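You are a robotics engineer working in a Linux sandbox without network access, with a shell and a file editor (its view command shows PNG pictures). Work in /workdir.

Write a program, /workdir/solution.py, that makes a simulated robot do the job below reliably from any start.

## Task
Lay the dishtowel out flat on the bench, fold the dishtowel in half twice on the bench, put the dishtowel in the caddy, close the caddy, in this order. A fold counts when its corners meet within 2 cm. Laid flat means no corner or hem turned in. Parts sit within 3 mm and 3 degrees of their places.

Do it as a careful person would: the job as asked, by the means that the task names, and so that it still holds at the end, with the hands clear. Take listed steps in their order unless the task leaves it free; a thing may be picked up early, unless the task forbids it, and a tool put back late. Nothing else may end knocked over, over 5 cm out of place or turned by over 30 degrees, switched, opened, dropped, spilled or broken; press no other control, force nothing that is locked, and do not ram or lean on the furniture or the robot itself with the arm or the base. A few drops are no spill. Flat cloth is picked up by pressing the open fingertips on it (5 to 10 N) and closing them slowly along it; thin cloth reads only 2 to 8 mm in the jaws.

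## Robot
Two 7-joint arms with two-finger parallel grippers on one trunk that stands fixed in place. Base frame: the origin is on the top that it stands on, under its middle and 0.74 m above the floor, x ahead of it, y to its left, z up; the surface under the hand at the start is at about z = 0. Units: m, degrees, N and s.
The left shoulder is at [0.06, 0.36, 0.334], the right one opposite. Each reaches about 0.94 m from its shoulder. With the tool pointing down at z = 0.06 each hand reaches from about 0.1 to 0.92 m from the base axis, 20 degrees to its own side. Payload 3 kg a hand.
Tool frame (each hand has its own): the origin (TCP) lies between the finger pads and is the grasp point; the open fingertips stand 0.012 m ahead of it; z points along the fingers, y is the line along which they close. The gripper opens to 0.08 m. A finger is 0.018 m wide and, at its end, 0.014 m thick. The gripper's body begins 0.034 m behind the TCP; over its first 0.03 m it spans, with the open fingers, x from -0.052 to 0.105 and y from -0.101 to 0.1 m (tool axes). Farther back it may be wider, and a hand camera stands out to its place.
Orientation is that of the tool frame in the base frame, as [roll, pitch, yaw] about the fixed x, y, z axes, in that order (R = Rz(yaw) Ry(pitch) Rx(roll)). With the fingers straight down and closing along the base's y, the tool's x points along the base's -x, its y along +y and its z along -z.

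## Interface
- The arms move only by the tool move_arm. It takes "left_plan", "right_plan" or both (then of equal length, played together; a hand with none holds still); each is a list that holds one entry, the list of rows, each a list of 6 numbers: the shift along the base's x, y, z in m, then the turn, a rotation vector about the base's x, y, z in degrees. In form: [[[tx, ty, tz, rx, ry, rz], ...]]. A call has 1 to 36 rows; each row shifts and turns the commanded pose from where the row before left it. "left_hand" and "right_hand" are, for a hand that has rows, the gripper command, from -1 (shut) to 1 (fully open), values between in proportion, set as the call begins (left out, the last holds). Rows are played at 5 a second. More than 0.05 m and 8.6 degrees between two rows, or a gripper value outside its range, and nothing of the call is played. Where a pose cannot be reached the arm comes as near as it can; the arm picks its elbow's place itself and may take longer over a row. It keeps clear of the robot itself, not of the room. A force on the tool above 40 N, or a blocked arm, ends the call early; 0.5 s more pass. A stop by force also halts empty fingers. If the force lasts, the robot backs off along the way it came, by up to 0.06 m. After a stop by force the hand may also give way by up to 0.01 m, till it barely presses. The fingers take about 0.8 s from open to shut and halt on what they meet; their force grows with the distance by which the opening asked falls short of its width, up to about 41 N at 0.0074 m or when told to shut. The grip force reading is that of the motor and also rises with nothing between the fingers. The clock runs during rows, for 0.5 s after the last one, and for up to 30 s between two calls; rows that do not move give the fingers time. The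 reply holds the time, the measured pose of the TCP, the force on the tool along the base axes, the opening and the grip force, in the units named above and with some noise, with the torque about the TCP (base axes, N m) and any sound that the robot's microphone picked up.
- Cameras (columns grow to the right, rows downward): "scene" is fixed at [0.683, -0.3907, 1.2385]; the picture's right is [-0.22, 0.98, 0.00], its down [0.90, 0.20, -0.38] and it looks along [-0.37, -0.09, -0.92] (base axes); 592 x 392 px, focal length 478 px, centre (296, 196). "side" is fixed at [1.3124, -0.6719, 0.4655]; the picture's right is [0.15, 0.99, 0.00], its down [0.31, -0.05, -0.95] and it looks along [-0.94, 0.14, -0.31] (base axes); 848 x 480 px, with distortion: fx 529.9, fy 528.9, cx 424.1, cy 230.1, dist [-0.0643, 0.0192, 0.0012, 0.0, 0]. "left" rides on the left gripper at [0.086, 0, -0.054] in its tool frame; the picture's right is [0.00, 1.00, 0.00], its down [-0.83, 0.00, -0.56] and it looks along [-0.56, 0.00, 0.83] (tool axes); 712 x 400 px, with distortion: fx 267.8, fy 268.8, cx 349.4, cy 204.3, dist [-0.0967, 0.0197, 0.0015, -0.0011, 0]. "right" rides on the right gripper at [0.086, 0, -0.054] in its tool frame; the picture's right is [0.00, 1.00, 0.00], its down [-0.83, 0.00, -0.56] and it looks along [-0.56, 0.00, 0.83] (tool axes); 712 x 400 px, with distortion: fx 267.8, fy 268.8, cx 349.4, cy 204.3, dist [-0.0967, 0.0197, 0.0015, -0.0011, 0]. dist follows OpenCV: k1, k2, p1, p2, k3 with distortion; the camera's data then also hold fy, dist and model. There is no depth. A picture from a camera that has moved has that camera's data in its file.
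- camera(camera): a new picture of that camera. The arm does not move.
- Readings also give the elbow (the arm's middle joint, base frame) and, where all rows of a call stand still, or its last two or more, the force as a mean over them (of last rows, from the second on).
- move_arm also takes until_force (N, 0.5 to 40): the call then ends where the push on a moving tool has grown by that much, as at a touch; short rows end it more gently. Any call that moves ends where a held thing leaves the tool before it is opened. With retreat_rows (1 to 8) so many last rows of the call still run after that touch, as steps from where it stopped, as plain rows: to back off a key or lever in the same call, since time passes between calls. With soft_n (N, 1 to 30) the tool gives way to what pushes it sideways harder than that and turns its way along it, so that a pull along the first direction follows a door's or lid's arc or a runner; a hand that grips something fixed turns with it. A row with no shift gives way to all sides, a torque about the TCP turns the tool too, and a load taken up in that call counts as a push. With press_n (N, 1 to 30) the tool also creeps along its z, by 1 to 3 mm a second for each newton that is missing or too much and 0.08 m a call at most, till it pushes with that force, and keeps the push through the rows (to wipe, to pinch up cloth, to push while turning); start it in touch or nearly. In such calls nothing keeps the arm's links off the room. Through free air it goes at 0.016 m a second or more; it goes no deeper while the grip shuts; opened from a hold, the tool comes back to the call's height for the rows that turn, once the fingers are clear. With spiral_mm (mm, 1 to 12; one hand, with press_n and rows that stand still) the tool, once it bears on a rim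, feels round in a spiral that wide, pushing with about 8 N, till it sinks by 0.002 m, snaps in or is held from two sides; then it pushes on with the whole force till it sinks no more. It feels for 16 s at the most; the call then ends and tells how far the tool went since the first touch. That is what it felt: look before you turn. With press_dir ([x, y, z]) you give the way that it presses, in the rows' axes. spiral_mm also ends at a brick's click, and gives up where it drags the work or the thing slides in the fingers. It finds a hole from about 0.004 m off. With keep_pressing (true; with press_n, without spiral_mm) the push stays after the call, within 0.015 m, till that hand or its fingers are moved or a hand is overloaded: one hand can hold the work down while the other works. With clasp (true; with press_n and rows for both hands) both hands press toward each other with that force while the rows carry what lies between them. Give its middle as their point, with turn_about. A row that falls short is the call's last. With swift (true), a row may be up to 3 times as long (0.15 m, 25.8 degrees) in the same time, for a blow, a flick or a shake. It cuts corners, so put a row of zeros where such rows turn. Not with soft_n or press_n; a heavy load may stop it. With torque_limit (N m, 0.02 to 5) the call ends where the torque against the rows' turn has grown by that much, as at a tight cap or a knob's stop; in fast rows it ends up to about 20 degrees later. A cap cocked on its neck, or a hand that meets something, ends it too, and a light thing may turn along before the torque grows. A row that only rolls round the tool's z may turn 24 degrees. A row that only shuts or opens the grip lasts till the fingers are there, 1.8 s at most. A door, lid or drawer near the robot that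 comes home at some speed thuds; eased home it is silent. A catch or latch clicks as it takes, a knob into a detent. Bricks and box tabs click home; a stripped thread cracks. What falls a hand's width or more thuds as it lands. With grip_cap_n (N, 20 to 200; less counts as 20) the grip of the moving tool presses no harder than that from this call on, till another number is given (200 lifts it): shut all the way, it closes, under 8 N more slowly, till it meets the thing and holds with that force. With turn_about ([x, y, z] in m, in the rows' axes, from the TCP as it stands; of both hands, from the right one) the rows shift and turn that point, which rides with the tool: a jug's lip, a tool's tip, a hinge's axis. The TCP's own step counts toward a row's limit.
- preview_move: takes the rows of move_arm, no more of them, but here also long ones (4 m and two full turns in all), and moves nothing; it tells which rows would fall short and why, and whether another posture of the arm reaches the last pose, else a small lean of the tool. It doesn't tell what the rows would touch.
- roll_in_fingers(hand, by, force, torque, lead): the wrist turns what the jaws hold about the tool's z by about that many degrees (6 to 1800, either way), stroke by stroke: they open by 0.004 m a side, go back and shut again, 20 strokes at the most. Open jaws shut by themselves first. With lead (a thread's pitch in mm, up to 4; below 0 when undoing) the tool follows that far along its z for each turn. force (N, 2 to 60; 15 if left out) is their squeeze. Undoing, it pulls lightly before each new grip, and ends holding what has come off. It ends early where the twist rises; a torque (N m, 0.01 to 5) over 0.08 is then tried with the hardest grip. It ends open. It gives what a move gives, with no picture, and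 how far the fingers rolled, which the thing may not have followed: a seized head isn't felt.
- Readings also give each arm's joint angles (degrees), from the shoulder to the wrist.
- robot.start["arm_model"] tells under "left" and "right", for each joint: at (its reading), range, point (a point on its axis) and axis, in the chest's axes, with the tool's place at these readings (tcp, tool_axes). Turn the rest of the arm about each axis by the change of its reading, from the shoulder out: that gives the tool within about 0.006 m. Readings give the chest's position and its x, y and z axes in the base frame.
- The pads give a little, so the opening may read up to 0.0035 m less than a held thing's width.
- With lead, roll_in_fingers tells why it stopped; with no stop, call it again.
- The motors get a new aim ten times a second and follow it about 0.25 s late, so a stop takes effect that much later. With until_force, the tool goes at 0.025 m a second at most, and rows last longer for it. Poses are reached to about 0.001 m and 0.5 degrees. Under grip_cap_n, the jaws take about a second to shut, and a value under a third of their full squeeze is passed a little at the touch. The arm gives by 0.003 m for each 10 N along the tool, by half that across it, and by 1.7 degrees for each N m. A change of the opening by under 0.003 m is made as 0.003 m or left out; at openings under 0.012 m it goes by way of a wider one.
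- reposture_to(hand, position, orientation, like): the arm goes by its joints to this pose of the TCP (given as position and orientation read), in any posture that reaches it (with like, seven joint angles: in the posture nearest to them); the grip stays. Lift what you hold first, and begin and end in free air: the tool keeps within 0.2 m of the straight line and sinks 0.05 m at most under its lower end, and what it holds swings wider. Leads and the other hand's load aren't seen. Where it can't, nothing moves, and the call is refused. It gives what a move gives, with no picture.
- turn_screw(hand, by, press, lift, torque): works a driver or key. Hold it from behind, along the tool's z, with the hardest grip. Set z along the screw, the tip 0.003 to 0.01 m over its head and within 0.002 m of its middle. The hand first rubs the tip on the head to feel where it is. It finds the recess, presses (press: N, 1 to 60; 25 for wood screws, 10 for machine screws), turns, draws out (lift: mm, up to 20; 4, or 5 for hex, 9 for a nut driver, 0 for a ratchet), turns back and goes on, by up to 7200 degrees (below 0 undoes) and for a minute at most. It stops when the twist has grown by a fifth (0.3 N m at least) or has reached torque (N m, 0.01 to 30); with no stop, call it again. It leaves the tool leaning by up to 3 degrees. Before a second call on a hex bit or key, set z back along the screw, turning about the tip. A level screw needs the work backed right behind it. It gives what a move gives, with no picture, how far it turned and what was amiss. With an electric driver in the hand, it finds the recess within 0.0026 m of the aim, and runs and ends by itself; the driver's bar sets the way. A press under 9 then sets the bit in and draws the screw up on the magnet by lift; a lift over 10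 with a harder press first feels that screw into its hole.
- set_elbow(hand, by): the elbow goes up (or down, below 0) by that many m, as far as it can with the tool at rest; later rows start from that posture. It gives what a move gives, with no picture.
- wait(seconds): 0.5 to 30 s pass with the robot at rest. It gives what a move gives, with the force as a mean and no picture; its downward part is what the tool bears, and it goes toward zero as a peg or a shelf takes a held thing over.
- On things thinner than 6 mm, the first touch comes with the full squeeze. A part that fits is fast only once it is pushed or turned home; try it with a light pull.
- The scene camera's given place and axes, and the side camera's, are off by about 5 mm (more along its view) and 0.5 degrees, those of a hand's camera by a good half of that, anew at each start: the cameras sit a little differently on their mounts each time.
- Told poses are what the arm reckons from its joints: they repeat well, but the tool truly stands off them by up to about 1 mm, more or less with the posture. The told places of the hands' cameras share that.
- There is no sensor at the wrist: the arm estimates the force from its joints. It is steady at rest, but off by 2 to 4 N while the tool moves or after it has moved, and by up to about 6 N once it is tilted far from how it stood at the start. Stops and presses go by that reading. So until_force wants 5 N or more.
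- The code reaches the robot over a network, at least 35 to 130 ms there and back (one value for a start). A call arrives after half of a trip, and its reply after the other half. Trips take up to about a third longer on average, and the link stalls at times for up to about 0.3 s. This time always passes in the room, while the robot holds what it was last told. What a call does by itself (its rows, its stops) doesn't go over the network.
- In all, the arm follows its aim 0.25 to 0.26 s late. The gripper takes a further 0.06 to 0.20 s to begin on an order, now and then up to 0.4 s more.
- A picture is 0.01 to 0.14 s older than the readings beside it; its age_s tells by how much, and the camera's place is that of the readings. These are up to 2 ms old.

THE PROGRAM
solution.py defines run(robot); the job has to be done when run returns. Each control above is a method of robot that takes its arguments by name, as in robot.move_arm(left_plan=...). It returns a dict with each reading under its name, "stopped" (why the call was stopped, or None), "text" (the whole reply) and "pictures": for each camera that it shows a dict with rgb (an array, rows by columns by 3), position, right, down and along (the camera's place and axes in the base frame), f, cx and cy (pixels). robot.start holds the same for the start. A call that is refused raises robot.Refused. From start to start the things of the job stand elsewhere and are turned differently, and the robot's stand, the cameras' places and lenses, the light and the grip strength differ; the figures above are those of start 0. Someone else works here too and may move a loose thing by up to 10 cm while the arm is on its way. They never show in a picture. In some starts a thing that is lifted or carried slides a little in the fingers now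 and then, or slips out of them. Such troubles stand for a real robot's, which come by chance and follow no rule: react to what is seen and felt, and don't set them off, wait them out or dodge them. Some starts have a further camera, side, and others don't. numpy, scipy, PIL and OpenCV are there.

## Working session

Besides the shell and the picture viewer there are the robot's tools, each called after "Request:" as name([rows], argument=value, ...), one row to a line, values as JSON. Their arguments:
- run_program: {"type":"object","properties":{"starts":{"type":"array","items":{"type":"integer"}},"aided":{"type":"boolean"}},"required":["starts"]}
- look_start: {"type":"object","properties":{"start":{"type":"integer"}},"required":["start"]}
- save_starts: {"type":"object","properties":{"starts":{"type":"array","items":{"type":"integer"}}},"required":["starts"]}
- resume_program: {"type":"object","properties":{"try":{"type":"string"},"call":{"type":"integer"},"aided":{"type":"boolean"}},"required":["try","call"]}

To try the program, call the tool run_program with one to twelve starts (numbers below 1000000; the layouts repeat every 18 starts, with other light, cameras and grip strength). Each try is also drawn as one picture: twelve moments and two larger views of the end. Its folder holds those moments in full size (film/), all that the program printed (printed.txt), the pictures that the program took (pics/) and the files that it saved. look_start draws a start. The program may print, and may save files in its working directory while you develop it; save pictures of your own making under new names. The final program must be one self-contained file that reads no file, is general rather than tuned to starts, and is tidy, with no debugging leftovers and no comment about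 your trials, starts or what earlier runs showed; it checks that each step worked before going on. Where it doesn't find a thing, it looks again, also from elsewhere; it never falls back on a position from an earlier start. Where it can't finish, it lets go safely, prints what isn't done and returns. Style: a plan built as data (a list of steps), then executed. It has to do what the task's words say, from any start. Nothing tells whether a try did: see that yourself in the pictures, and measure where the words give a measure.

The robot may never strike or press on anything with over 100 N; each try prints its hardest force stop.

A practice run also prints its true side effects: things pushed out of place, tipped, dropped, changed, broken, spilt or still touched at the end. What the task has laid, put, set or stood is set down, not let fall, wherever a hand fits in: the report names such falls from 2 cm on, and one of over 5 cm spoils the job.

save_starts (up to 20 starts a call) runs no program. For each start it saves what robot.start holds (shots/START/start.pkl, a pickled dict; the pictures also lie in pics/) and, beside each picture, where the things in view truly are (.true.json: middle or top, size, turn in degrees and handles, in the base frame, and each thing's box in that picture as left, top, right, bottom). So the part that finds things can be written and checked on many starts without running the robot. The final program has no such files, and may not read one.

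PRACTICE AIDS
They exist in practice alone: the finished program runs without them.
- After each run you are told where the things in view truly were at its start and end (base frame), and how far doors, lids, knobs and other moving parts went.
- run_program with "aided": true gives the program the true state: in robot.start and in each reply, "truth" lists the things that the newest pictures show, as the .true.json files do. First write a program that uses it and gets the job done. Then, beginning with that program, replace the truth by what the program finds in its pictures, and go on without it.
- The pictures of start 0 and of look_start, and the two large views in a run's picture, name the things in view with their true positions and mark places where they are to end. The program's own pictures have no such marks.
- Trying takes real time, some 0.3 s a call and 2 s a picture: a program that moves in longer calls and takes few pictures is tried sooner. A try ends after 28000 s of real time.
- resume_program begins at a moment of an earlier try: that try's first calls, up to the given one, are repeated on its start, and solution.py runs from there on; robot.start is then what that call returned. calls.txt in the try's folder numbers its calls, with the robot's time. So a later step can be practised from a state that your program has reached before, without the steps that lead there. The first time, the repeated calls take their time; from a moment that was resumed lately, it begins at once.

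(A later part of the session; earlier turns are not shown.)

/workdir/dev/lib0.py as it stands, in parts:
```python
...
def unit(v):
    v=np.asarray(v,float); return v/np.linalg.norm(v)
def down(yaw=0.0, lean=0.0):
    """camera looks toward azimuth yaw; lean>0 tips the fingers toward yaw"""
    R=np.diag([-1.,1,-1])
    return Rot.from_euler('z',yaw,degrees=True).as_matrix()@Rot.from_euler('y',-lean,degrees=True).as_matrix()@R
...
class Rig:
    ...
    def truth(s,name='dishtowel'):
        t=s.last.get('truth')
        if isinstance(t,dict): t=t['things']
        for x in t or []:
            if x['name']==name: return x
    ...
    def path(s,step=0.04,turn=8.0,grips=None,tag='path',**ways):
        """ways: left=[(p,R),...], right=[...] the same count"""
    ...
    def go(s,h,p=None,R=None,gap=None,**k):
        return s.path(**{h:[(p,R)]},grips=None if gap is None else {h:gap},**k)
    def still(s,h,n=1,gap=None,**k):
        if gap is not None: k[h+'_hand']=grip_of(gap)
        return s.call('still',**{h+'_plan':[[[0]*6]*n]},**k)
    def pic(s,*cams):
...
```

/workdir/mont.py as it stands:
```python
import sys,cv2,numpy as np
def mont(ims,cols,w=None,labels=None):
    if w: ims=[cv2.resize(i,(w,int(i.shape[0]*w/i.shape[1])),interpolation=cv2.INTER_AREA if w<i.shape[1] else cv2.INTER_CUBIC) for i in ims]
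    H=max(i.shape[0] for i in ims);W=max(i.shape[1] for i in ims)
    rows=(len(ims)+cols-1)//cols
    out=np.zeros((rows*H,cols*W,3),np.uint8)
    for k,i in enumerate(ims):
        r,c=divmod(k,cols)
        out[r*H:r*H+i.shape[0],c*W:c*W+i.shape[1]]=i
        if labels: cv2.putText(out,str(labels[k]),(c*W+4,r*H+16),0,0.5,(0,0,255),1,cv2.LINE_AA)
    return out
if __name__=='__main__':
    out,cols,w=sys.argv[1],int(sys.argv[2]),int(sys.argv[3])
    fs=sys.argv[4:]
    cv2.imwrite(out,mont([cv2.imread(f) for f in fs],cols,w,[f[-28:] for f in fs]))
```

```bash
cd /workdir; ls -R runs/002_start0; cat runs/002_start0/calls.txt | cut -c1-250; head -c 5000 runs/002_start0/printed.txt
```

```text
runs/002_start0:
calls.txt
film
film.png
pics
printed.txt
solution.py

runs/002_start0/film:
00_0s.png
01_0s.png
02_6s.png
03_6s.png
04_13s.png
05_13s.png
06_18s.png
07_18s.png
08_19s.png
09_19s.png
10_19s.png
11_19s.png

runs/002_start0/pics:
000_left.json
000_left.png
000_right.json
000_right.png
000_scene.json
000_scene.png
000_side.json
000_side.png
003_right.json
003_right.png
008_right.json
008_right.png
010_right.json
010_right.png
011_side.json
011_side.png
013_side.json
013_side.png
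014_scene.json
014_scene.png
016_side.json
016_side.png
017_scene.json
017_scene.png
018_left.json
018_left.png
1 0.1 s preview_move
2 4.1 s move_arm
3 4.1 s camera
4 6.5 s move_arm
5 13.5 s move_arm
6 13.5 s camera
7 15.1 s move_arm
8 15.2 s camera
9 15.2 s camera
10 17.6 s move_arm
11 17.7 s camera
12 17.7 s camera
13 18.6 s move_arm
14 18.7 s camera
15 18.8 s camera
16 18.8 s camera
{'name': 'dishtowel', 'centre': [0.088, -0.811, 0.018], 'corners': [[0.211, -0.769, 0.003], [0.038, -0.671, 0.004], [-0.042, -0.906, 0.004], [0.084, -0.935, 0.007]], 'top_z': 0.053, 'own_corners': [[0.085, -0.896, 0.003], [0.211, -0.769, 0.003], [0.028, -0.698, 0.003], [-0.042, -0.906, 0.004]], 'lies_open': 0.32}
every row is in reach
[1 t=4.1 rt=4] path stop=None l:[0.5334, -0.0259, 0.3465] F[0.0, 0.5, 0.0] g0.0802 gf0.1 r:[-0.0215, -0.8856, 0.0494] F[-0.1, 1.1, -0.1] g0.0296 gf0.1
time: 4.1
left_position: [0.5334, -0.0259, 0.3465]
left_orientation: [180.0, 0.0, -180.0]
left_contact_force: [0.0, 0.5, 0.0]
left_torque: [-0.07, -0.01, -0.01]
left_finger_gap: 0.0802
left_finger_force: 0.1
left_joint angles: [34.5, 10.3, 5.0, 103.1, -1.0, 66.6, 39.8]
left_elbow: [0.1689, 0.2759, 0.6301]
right_position: [-0.0215, -0.8856, 0.0494]
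right_orientation: [-179.8, -0.1, 45.0]
right_contact_force: [-0.1, 1.1, -0.1]
right_torque: [0.04, 0.12, 0.0]
right_finger_gap: 0.0296
right_finger_force: 0.1
right_joint angles: [-90.6, 27.4, -7.2, 129.6, 8.2, 23.5, 30.4]
right_elbow: [0.047, -0.5781, 0.5769]
right joints allow a turn about the tool's z of: [120.0, -290.0]
chest position: [-0.0002, 0.0, 0.3341]
chest axes: [[1.0, 0.0, 0.0], [0.0, 1.0, 0.0], [0.0, 0.0, 1.0]] []
[2 rt=6] pic ('right',) {'top_z': 0.053, 'own_corners': [[0.085, -0.896, 0.003], [0.211, -0.769, 0.003], [0.028, -0.698, 0.003], [-0.042, -0.906, 0.004]], 'lies_open': 0.32}
[3 t=6.5 rt=10] path stop=stopped in row 9 (right hand): the force on the tool changed by as much as was asked; the commanded pose now lies on the row's line, as far along as the tool got l:[0.5334, -0.0258, 0.3464] F[0.0, 0.5, -0.2] g0.0802 gf0.1 r:[-0.0206, -0.8849, 0.0164] F[0.4, 0.8, 2.2] g0.0296 gf0.0
time: 6.5
left_position: [0.5334, -0.0258, 0.3464]
left_orientation: [180.0, 0.0, -180.0]
left_contact_force: [0.0, 0.5, -0.2]
left_torque: [-0.05, 0.01, -0.01]
left_finger_gap: 0.0802
left_finger_force: 0.1
left_joint angles: [34.5, 10.3, 5.0, 103.1, -1.0, 66.6, 39.8]
left_elbow: [0.1689, 0.2759, 0.6301]
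right_position: [-0.0206, -0.8849, 0.0164]
right_orientation: [179.7, 0.1, 45.0]
right_contact_force: [0.4, 0.8, 2.2]
right_torque: [0.08, 0.09, 0.01]
right_finger_gap: 0.0296
right_finger_force: 0.0
right_joint angles: [-91.5, 32.2, -5.9, 128.5, 10.0, 19.4, 29.0]
right_elbow: [0.045, -0.5981, 0.5581]
right joints allow a turn about the tool's z of: [120.0, -290.0]
chest position: [-0.0002, 0.0, 0.3341]
chest axes: [[1.0, 0.0, 0.0], [0.0, 1.0, -0.0001], [0.0, 0.0001, 1.0]]
stopped in row 9 (right hand): the force on the tool changed by as much as was asked; the commanded pose now lies on the row's line, as far along as the tool got
[4 t=13.5 rt=32] still stop=None l:[0.5334, -0.0258, 0.3464] F[-0.1, 0.5, -0.1] g0.0802 gf0.1 r:[-0.0204, -0.8856, 0.0161] F[0.3, -0.5, 7.1] g0.0019 gf0.1
time: 13.5
left_position: [0.5334, -0.0258, 0.3464]
left_orientation: [180.0, 0.0, -180.0]
left_contact_force: [-0.1, 0.5, -0.1]
left_mean force: [-0.06, 0.5, -0.12]
left_torque: [-0.04, -0.02, 0.0]
left_finger_gap: 0.0802
left_finger_force: 0.1
left_joint angles: [34.5, 10.3, 5.0, 103.1, -1.0, 66.6, 39.8]
left_elbow: [0.1689, 0.2759, 0.6301]
right_position: [-0.0204, -0.8856, 0.0161]
right_orientation: [179.6, 0.3, 45.1]
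right_contact_force: [0.3, -0.5, 7.1]
right_mean force: [0.33, -0.51, 7.04]
right_torque: [0.12, -0.04, -0.05]
right_finger_gap: 0.0019
right_finger_force: 0.1
right_joint angles: [-91.5, 32.4, -5.9, 128.5, 10.1, 19.1, 28.8]
right_elbow: [0.045, -0.5979, 0.5569]
right joints allow a turn about the tool's z of: [120.0, -290.0]
chest position: [-0.0002, 0.0001, 0.3341]
chest axes: [[1.0, 0.0, 0.0], [0.0, 1.0, -0.0002], [0.0, 0.0002, 1.0]]
[5 rt=34] pic ('right',) {'top_z': 0.054, 'own_corners': [[0.085, -0.897, 0.003], [0.211, -0.769, 0.003], [0.028, -0.698, 0.003], [-0.046, -0.903, 0.004]], 'lies_open': 0.31}
[6 t=15.1 rt=38] path stop=None l:[0.5334, -0.0259, 0.3463] F[0.0, 0.6, -0.1] g0.0802 gf0.0 r:[-0.0215, -0.8834, 0.097] F[-0.2, 1.2, -1.3] g0.0 gf32.0
[8 rt=40] pic ('right', 'side') {'top_z': 0.053, 'own_corners': [[0.085, -0.897, 0.003], [0.211, -0.769, 0.003], [0.028, -0.698, 0.003], [-0.049, -0.907, 0.004]], 'lies_open': 0.32}
[9 t=17.6 rt=43] path stop=stopped in row 9 (right hand): the arm was blocked (hand on something outside); the commanded pose is now the measured one l:[0.5334, -0.0258, 0.3464] F[-0.1, 0.3, 0.0] g0.0802 gf0.1 r:[0.0419, -0.8188, 0.3795] F[0.4, -0.5, 0.0] g0.0 gf31.7
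[11 rt=46] pic ('side', 'scene') {'top_z': 0.053, 'own_corners': [[0.085, -0.897, 0.003], [0.211, -0.769, 0.003], [0.028, -0.698, 0.003], [-0.049, -0.907, 0.004]], 'lies_open': 0.32}
[12 t=18.6 rt=46] path stop=stopped in row 2 (right hand): the arm was blocked (hand on something outside); the commanded pose is now the measured one l:[0.5334, -0.0257, 0.3463] F[-0.2, 0.5, 0.3] g0.0802 gf0.1 r:[0.0466, -0.8142, 0.3799] F[-0.8, -0.4, -0.2] g0.0 gf31.6
[15 rt=49] pic ('side', 'scene', 'left') {'top_z
```

View /workdir/runs/002_start0/film.png

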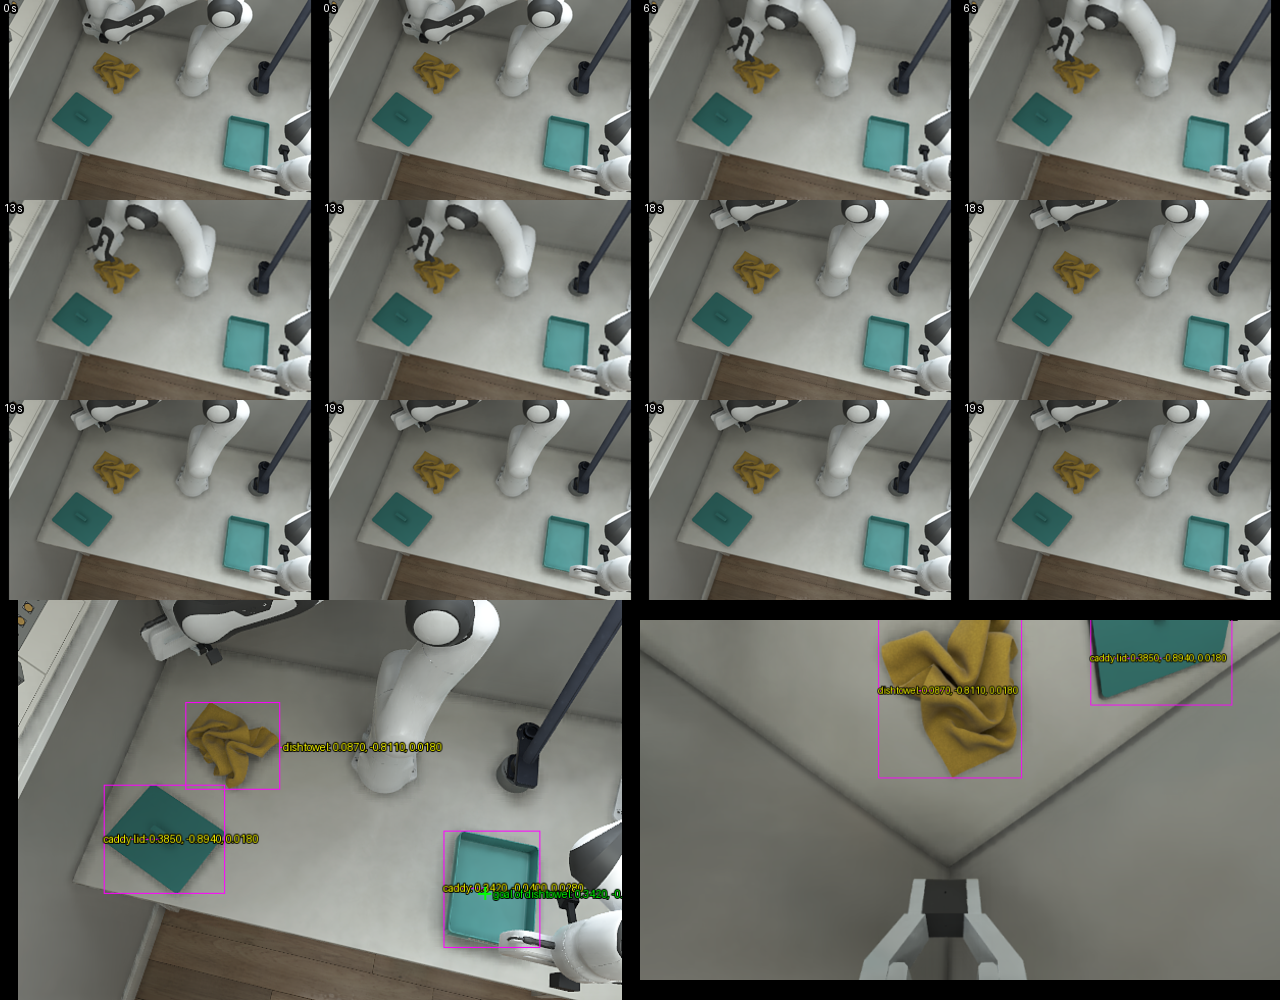

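```bash
cd /workdir; P=runs/002_start0/pics; python3 mont.py m1.png 2 712 $P/003_right.png $P/008_right.png $P/010_right.png $P/013_side.png; cat > dev/geo.py <<'E'
import numpy as np,cv2,pickle,json
def project(pic,P):
    P=np.atleast_2d(np.asarray(P,float))-np.array(pic['position'])
    x=P@np.array(pic['right']);y=P@np.array(pic['down']);z=P@np.array(pic['along'])
    x=x/z;y=y/z
    k1,k2,p1,p2,k3=pic.get('dist',[0]*5)
    r=x*x+y*y;s=1+k1*r+k2*r*r+k3*r**3
    return np.c_[pic['f']*(x*s+2*p1*x*y+p2*(r+2*x*x))+pic['cx'],pic.get('fy',pic['f'])*(y*s+p1*(r+2*y*y)+2*p2*x*y)+pic['cy']]
def rays(pic,uv):
    K=np.array([[pic['f'],0,pic['cx']],[0,pic.get('fy',pic['f']),pic['cy']],[0,0,1]])
    n=cv2.undistortPointsIter(np.asarray(uv,float).reshape(-1,1,2),K,np.array(pic.get('dist',[0]*5),float),None,None,(3,30,1e-9)).reshape(-1,2)
    return n[:,:1]*np.array(pic['right'])+n[:,1:]*np.array(pic['down'])+np.array(pic['along'])
def onplane(pic,uv,val=0,ax=2):
    d=rays(pic,uv);o=np.array(pic['position'])
    return o+d*((val-o[ax])/d[:,ax])[:,None]
def loadpic(f):
    p=json.load(open(f[:-4]+'.json'));p['rgb']=cv2.imread(f)[:,:,::-1].copy();return p
def start(i): return pickle.load(open(f'/workdir/shots/{i}/start.pkl','rb'))
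E
python3 -c "
import sys;sys.path.insert(0,'dev')
from geo import *
from mont import mont
ids=[3,4,5,8,9,10,11,13,14,15,16,17]
cv2.imwrite('m2.png',mont([start(i)['pictures']['side']['rgb'][:,:,::-1] for i in ids],3,600,ids))
"
```

```text
(no output)
```

View /workdir/m1.png

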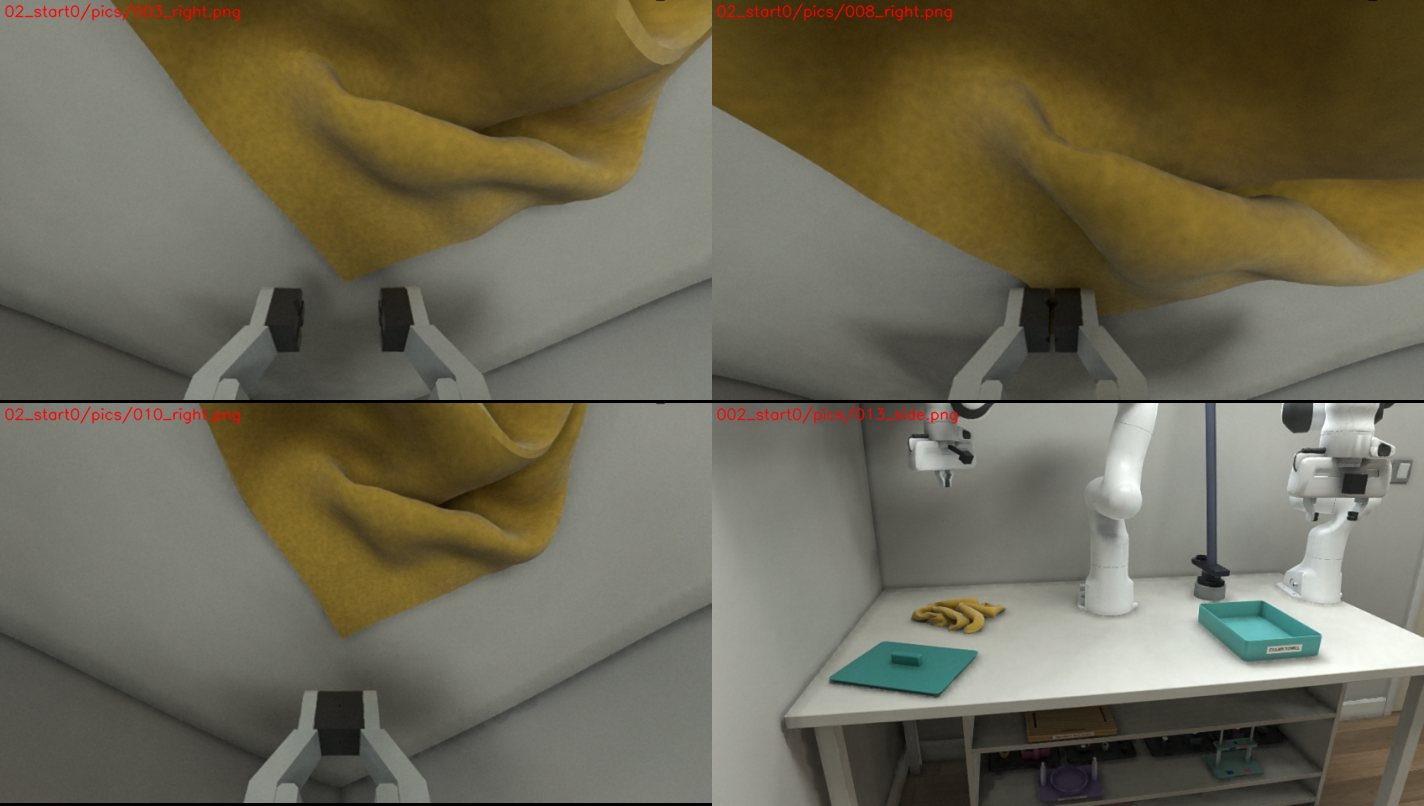

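View /workdir/m2.png

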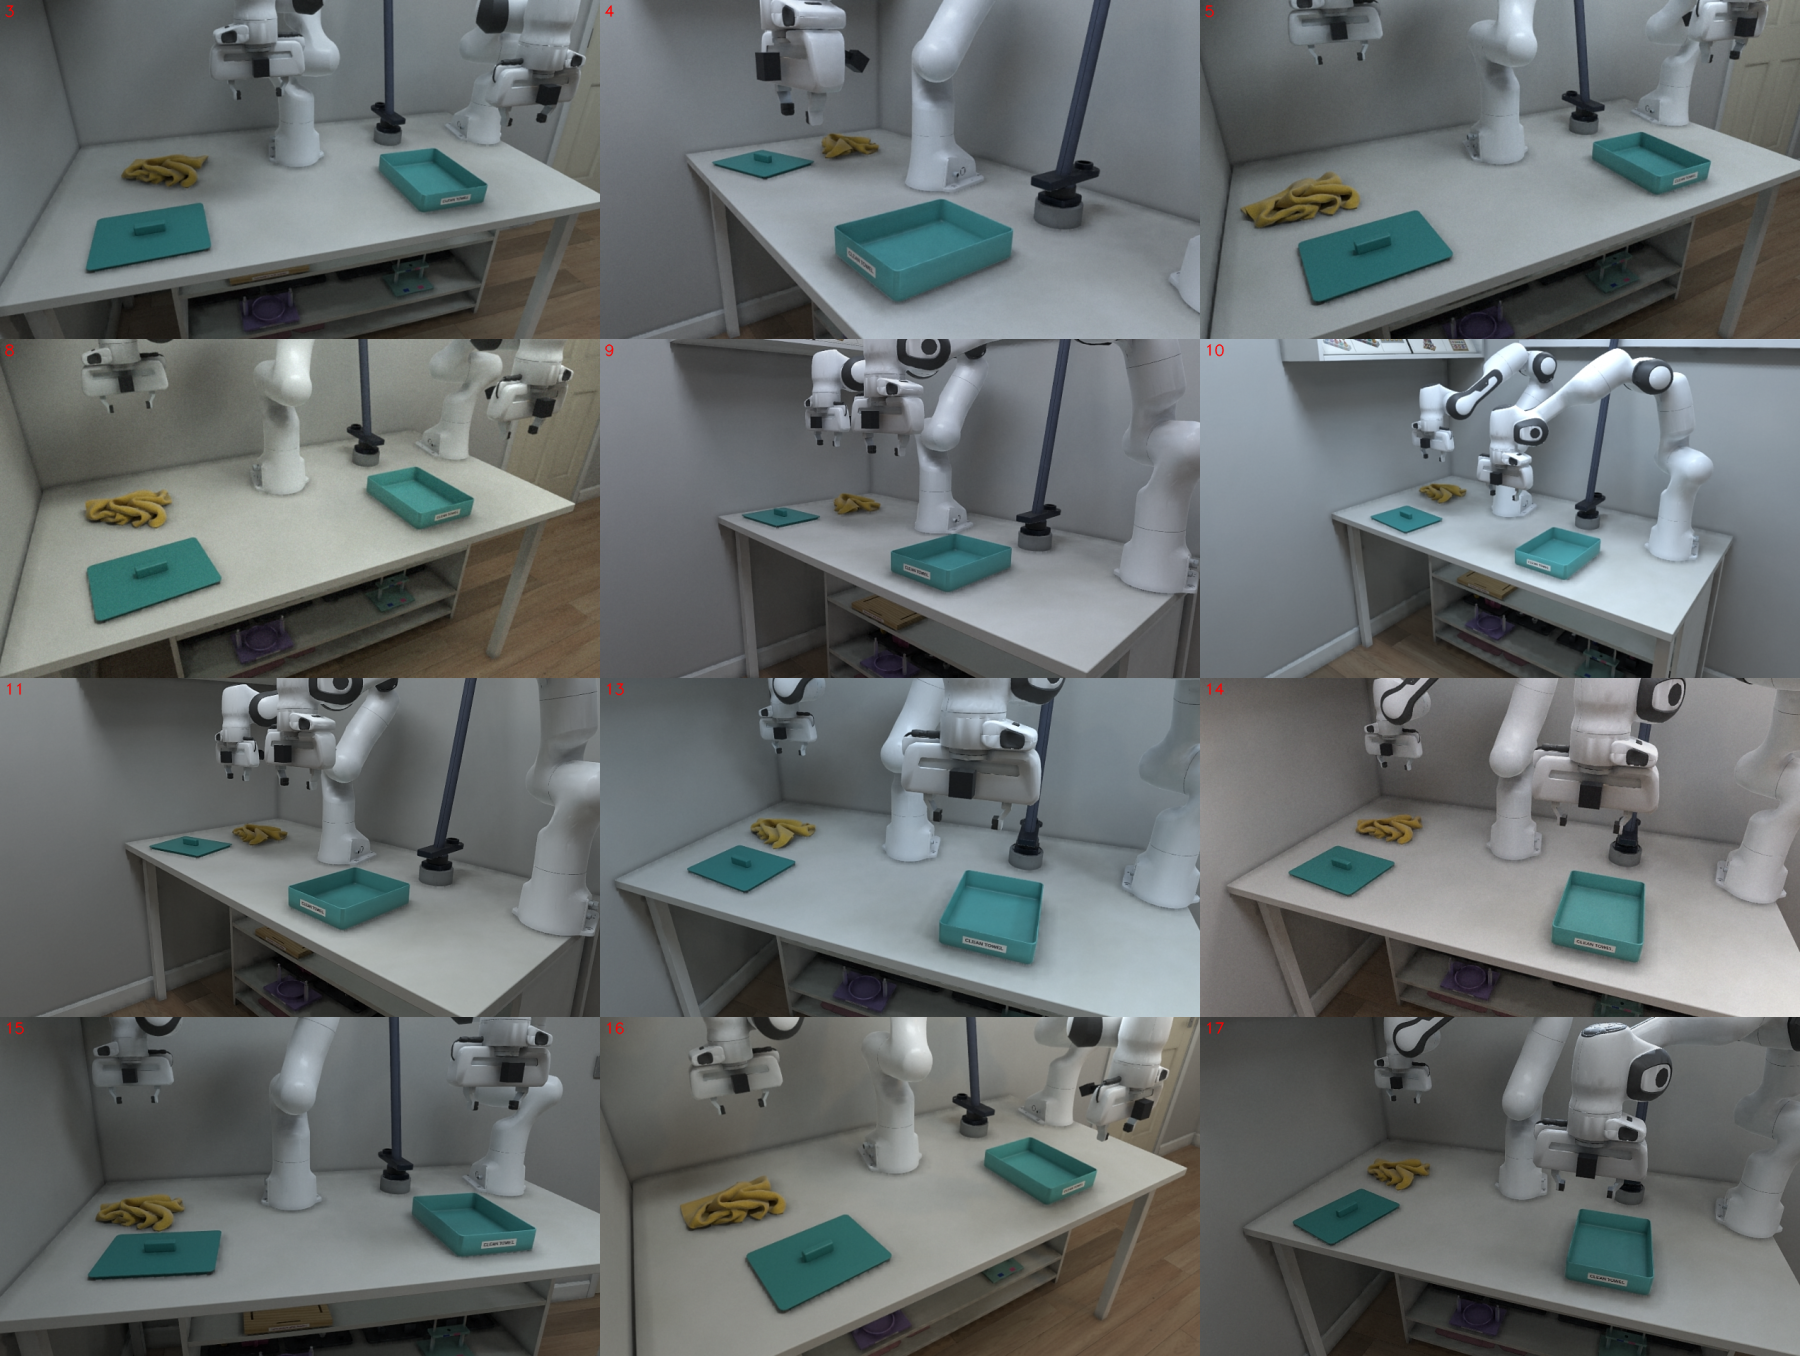

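```bash
cd /workdir; python3 -c "
import sys;sys.path.insert(0,'dev')
from geo import *
from mont import mont
p=start(10)['pictures']['side']
print(onplane(p,[[120,31]],-0.98,1), 'cab bottom at wall')
z=onplane(p,[[120,31]],-0.98,1)[0,2]
print(onplane(p,[[170,31],[400,30]],z,2))
print(onplane(p,[[352,200]],0,2),onplane(p,[[188,246]],0,2))
print(onplane(p,[[660,12],[840,12]],-0.238,0))
p=start(2)['pictures']['scene']
print(onplane(p,[[75,168],[35,160],[0,135]],-0.238,0))
for zz in (0.65,0.7,0.75):print(zz,onplane(p,[[0,302],[340,390]],zz,2))
print(onplane(p,[[75,168],[35,160]],0.75,2))
cv2.imwrite('m1.png',mont([start(10)['pictures']['side']['rgb'][:,:,::-1],start(2)['pictures']['scene']['rgb'][:,:,::-1],start(15)['pictures']['scene']['rgb'][:,:,::-1],start(7)['pictures']['scene']['rgb'][:,:,::-1]],2,848))
"
```

```text
[[ 0.66480145 -0.98        0.66638066]] cab bottom at wall
[[ 0.68048503 -0.70967226  0.66638066]
 [ 0.47671694 -0.14922158  0.66638066]]
[[-0.17818627 -0.93249516  0.        ]] [[ 0.53212323 -0.98763517  0.        ]]
[[-0.238       0.18668918  0.71329972]
 [-0.238       0.61519515  0.71780707]]
[[-0.238      -0.47204477  0.66451269]
 [-0.238      -0.48410908  0.7449117 ]
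 [-0.238      -0.46714989  0.80887564]]
0.65 [[-0.28100784 -0.74588893  0.65      ]
 [ 0.36200051 -0.73592398  0.65      ]]
0.7 [[-0.23349043 -0.72590292  0.7       ]
 [ 0.34993597 -0.71686135  0.7       ]]
0.75 [[-0.18597303 -0.70591692  0.75      ]
 [ 0.33787143 -0.69779871  0.75      ]]
[[-0.16151379 -0.48151279  0.75      ]
 [-0.23262437 -0.48463647  0.75      ]]
```

View /workdir/m1.png

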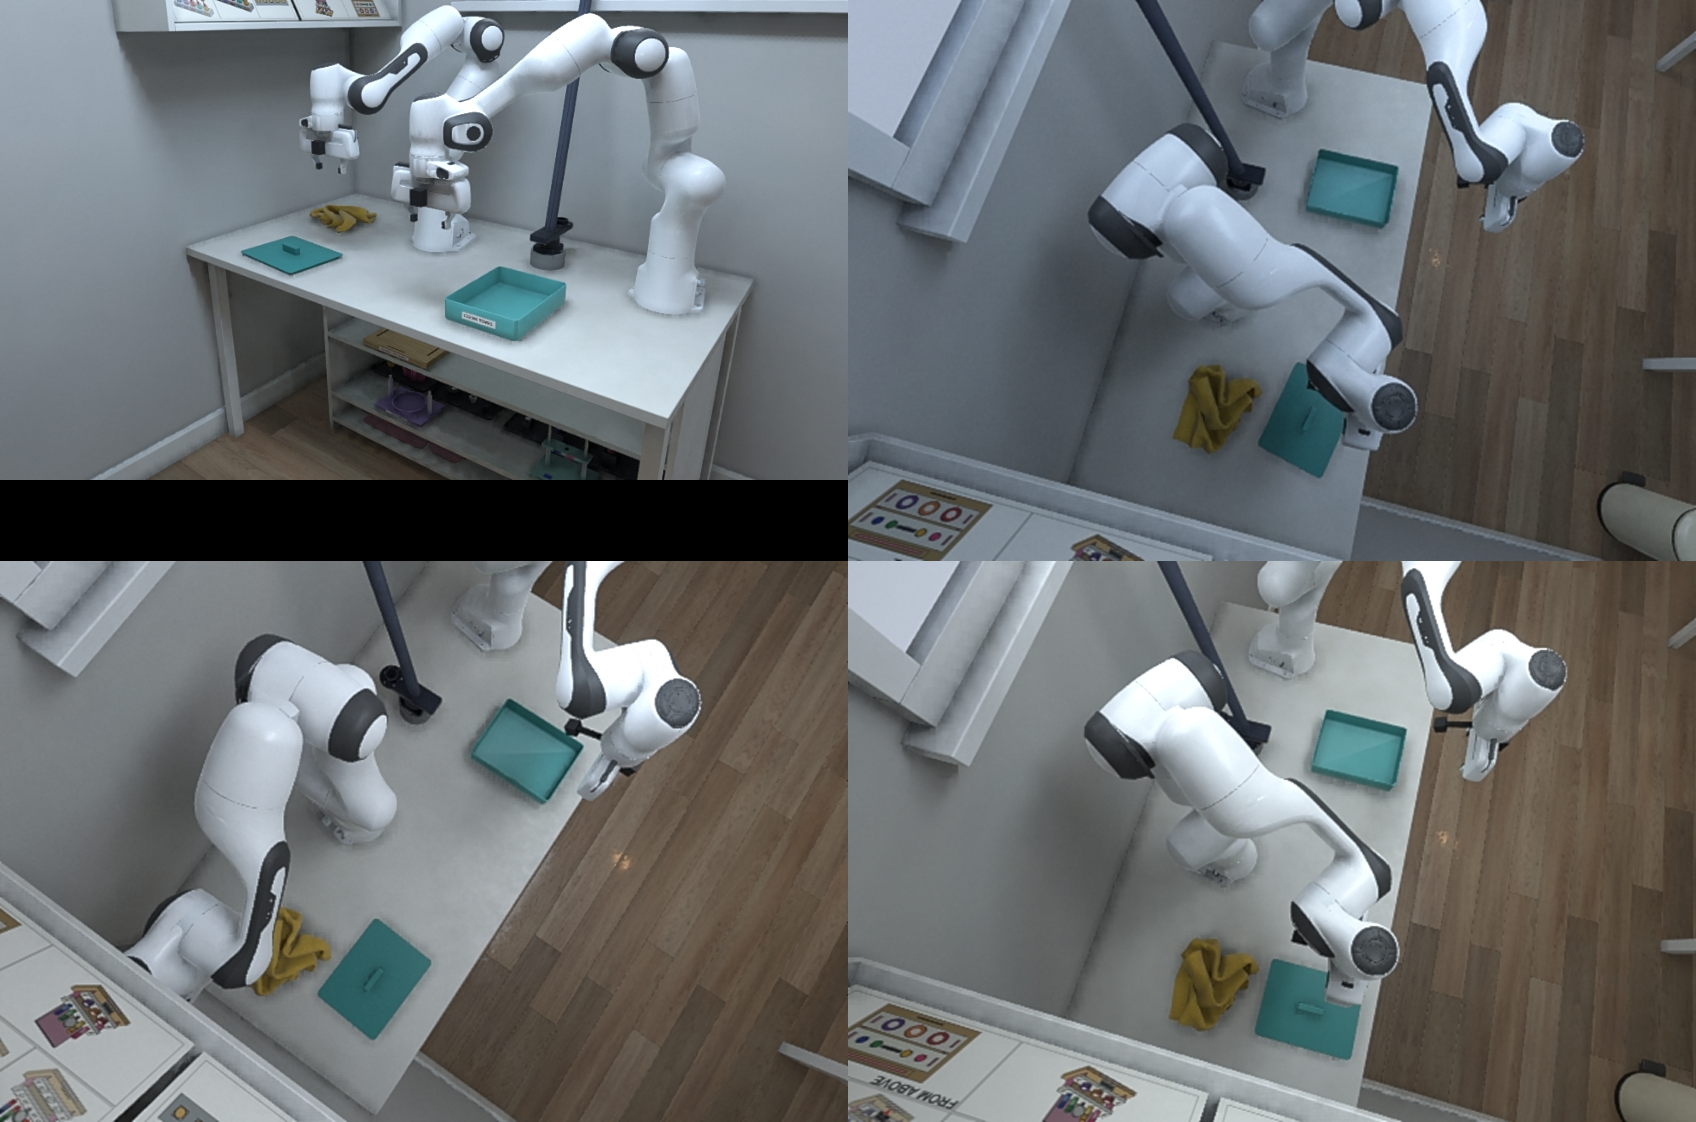

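```bash
cd /workdir; cat > dev/e1.py <<'E'
def pinch(g,h,p,R,gap,f=8,rows=4):
    g.go(h,[*p,0.04],R,gap=gap)
    g.go(h,[*p,0.022],R)
    g.go(h,[*p,0.005],R,until_force=5,step=0.005)
    g.still(h,rows,gap=0,press_n=f)
    g.still(h,2)
def run(robot):
    g=Rig(robot)
    for dist,gap,turn in [(0.045,0.05,0),(0.03,0.05,90),(0.06,0.075,0)]:
        t=g.truth()
        c=np.array(t['own_corners'][3]); d=unit([1,1])
        p=c[:2]+dist*d
        R=down(-135+turn)
        pinch(g,'right',p,R,gap)
        g.pic('right')
        g.go('right',[*p,0.06],R,step=0.02)
        g.pic('right')
        if g.gap('right')>0.001: break
    g.go('right',[p[0]+0.1,p[1]+0.15,0.3],R)
    g.pic('side')
    g.go('right',[0.3,-0.65,0.35],down(-90))
    g.go('right',[0.38,-0.5,0.58],down(-90))
    g.pic('side','scene')
E
cat dev/lib0.py dev/e1.py > solution.py
```

```text
(no output)
```

Request:
run_program(starts=[0], aided=true)

```text
start 0: the program ran to its end; ended at 19 s after 14 calls; force stops 0; side effects: hand towel is still touched; picture: runs/003_start0/film.png
truly, at the start (base frame, m): dishtowel middle [0.088, -0.811, 0.018], its own corners [[0.085, -0.896, 0.003], [0.211, -0.769, 0.003], [0.028, -0.698, 0.003], [-0.042, -0.906, 0.004]], 32% lying open; bench top [0.152, -0.335, 0.0], turned 90.0 degrees; towel box top [0.342, -0.04, 0.004], turned 90.0 degrees; caddy lid middle [0.385, -0.894, 0.018], turned 159.0 degrees; caddy middle [0.342, -0.04, 0.028], turned 90.0 degrees
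truly, at the end (base frame, m): dishtowel middle [0.39, -0.481, 0.359], its own corners [[0.398, -0.524, 0.316], [0.39, -0.489, 0.123], [0.383, -0.391, 0.237], [0.375, -0.527, 0.596]], 14% lying open; bench top [0.152, -0.335, 0.0], turned 90.0 degrees; towel box top [0.342, -0.04, 0.004], turned 90.0 degrees; caddy lid middle [0.385, -0.894, 0.018], turned 159.0 degrees; caddy middle [0.342, -0.04, 0.028], turned 90.0 degrees
[1 t=4.0 rt=5] path stop=None l:[0.5334, -0.0259, 0.3465] F[0.1, 0.5, -0.1] g0.0802 gf0.1 r:[-0.0097, -0.8755, 0.0397] F[-0.1, 0.8, 0.4] g0.0502 gf0.1
[2 t=4.8 rt=7] path stop=None l:[0.5334, -0.0258, 0.3463] F[0.0, 0.5, -0.1] g0.0802 gf0.0 r:[-0.0102, -0.8739, 0.0223] F[-0.1, -0.3, -0.4] g0.0502 gf0.1
[3 t=6.0 rt=12] path stop=stopped in row 3 (right hand): the force on the tool changed by as much as was asked; the commanded pose now lies on the row's line, as far along as the tool got l:[0.5334, -0.0259, 0.3464] F[0.0, 0.5, -0.1] g0.0802 gf0.1 r:[-0.01, -0.8739, 0.0169] F[0.1, -0.3, 2.0] g0.0502 gf0.0
[4 t=8.9 rt=27] still stop=None l:[0.5334, -0.0258, 0.3464] F[-0.1, 0.5, -0.2] g0.0802 gf0.1 r:[-0.0098, -0.8751, 0.0159] F[0.4, -1.0, 8.2] g0.0046 gf40.7
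[5 t=9.9 rt=32] still stop=None l:[0.5334, -0.0258, 0.3464] F[-0.1, 0.5, -0.1] g0.0802 gf0.0 r:[-0.0098, -0.8751, 0.0159] F[0.4, -1.1, 8.2] g0.0046 gf41.2
[6 rt=33] pic ('right',) {'top_z': 0.055, 'own_corners': [[0.084, -0.897, 0.003], [0.211, -0.769, 0.003], [0.028, -0.698, 0.003], [-0.03, -0.889, 0.034]], 'lies_open': 0.3}
[7 t=11.1 rt=39] path stop=None l:[0.5334, -0.0259, 0.3464] F[0.0, 0.5, -0.2] g0.0802 gf0.1 r:[-0.0103, -0.8725, 0.057] F[0.4, -0.2, -0.3] g0.0042 gf40.4
[8 rt=42] pic ('right',) {'top_z': 0.075, 'own_corners': [[0.084, -0.897, 0.003], [0.211, -0.769, 0.003], [0.028, -0.698, 0.003], [-0.03, -0.887, 0.075]], 'lies_open': 0.3}
[9 t=13.4 rt=53] path stop=None l:[0.5333, -0.0258, 0.3463] F[-0.6, 0.8, -0.3] g0.0802 gf0.1 r:[0.0895, -0.725, 0.3004] F[0.1, -0.8, -1.0] g0.0046 gf41.0
[10 rt=55] pic ('side',) {'top_z': 0.317, 'own_corners': [[0.067, -0.688, 0.041], [0.212, -0.77, 0.003], [0.027, -0.661, 0.006], [0.07, -0.741, 0.317]], 'lies_open': 0.14}
[11 t=16.0 rt=66] path stop=None l:[0.5334, -0.0259, 0.3464] F[-1.1, 0.9, 0.2] g0.0802 gf0.1 r:[0.2998, -0.6498, 0.3499] F[-0.6, 0.1, -0.8] g0.0042 gf40.8
[12 t=18.9 rt=77] path stop=None l:[0.5334, -0.0259, 0.3464] F[-1.0, 0.8, 0.2] g0.0802 gf0.0 r:[0.3804, -0.5003, 0.5803] F[-0.3, 0.0, 0.0] g0.0042 gf41.2
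[14 rt=80] pic ('side', 'scene') {'top_z': 0.596, 'own_corners': [[0.397, -0.526, 0.316], [0.386, -0.495, 0.123], [0.383, -0.395, 0.236], [0.375, -0.527, 0.596]], 'lies_open': 0.14}
```

```bash
cd /workdir; P=runs/003_start0/pics; ls $P/*.png; python3 mont.py m1.png 2 712 $(ls $P/*.png | grep -v 000_)
```

```text
runs/003_start0/pics/000_left.png
runs/003_start0/pics/000_right.png
runs/003_start0/pics/000_scene.png
runs/003_start0/pics/000_side.png
runs/003_start0/pics/007_right.png
runs/003_start0/pics/010_right.png
runs/003_start0/pics/012_side.png
runs/003_start0/pics/016_side.png
runs/003_start0/pics/017_scene.png
```

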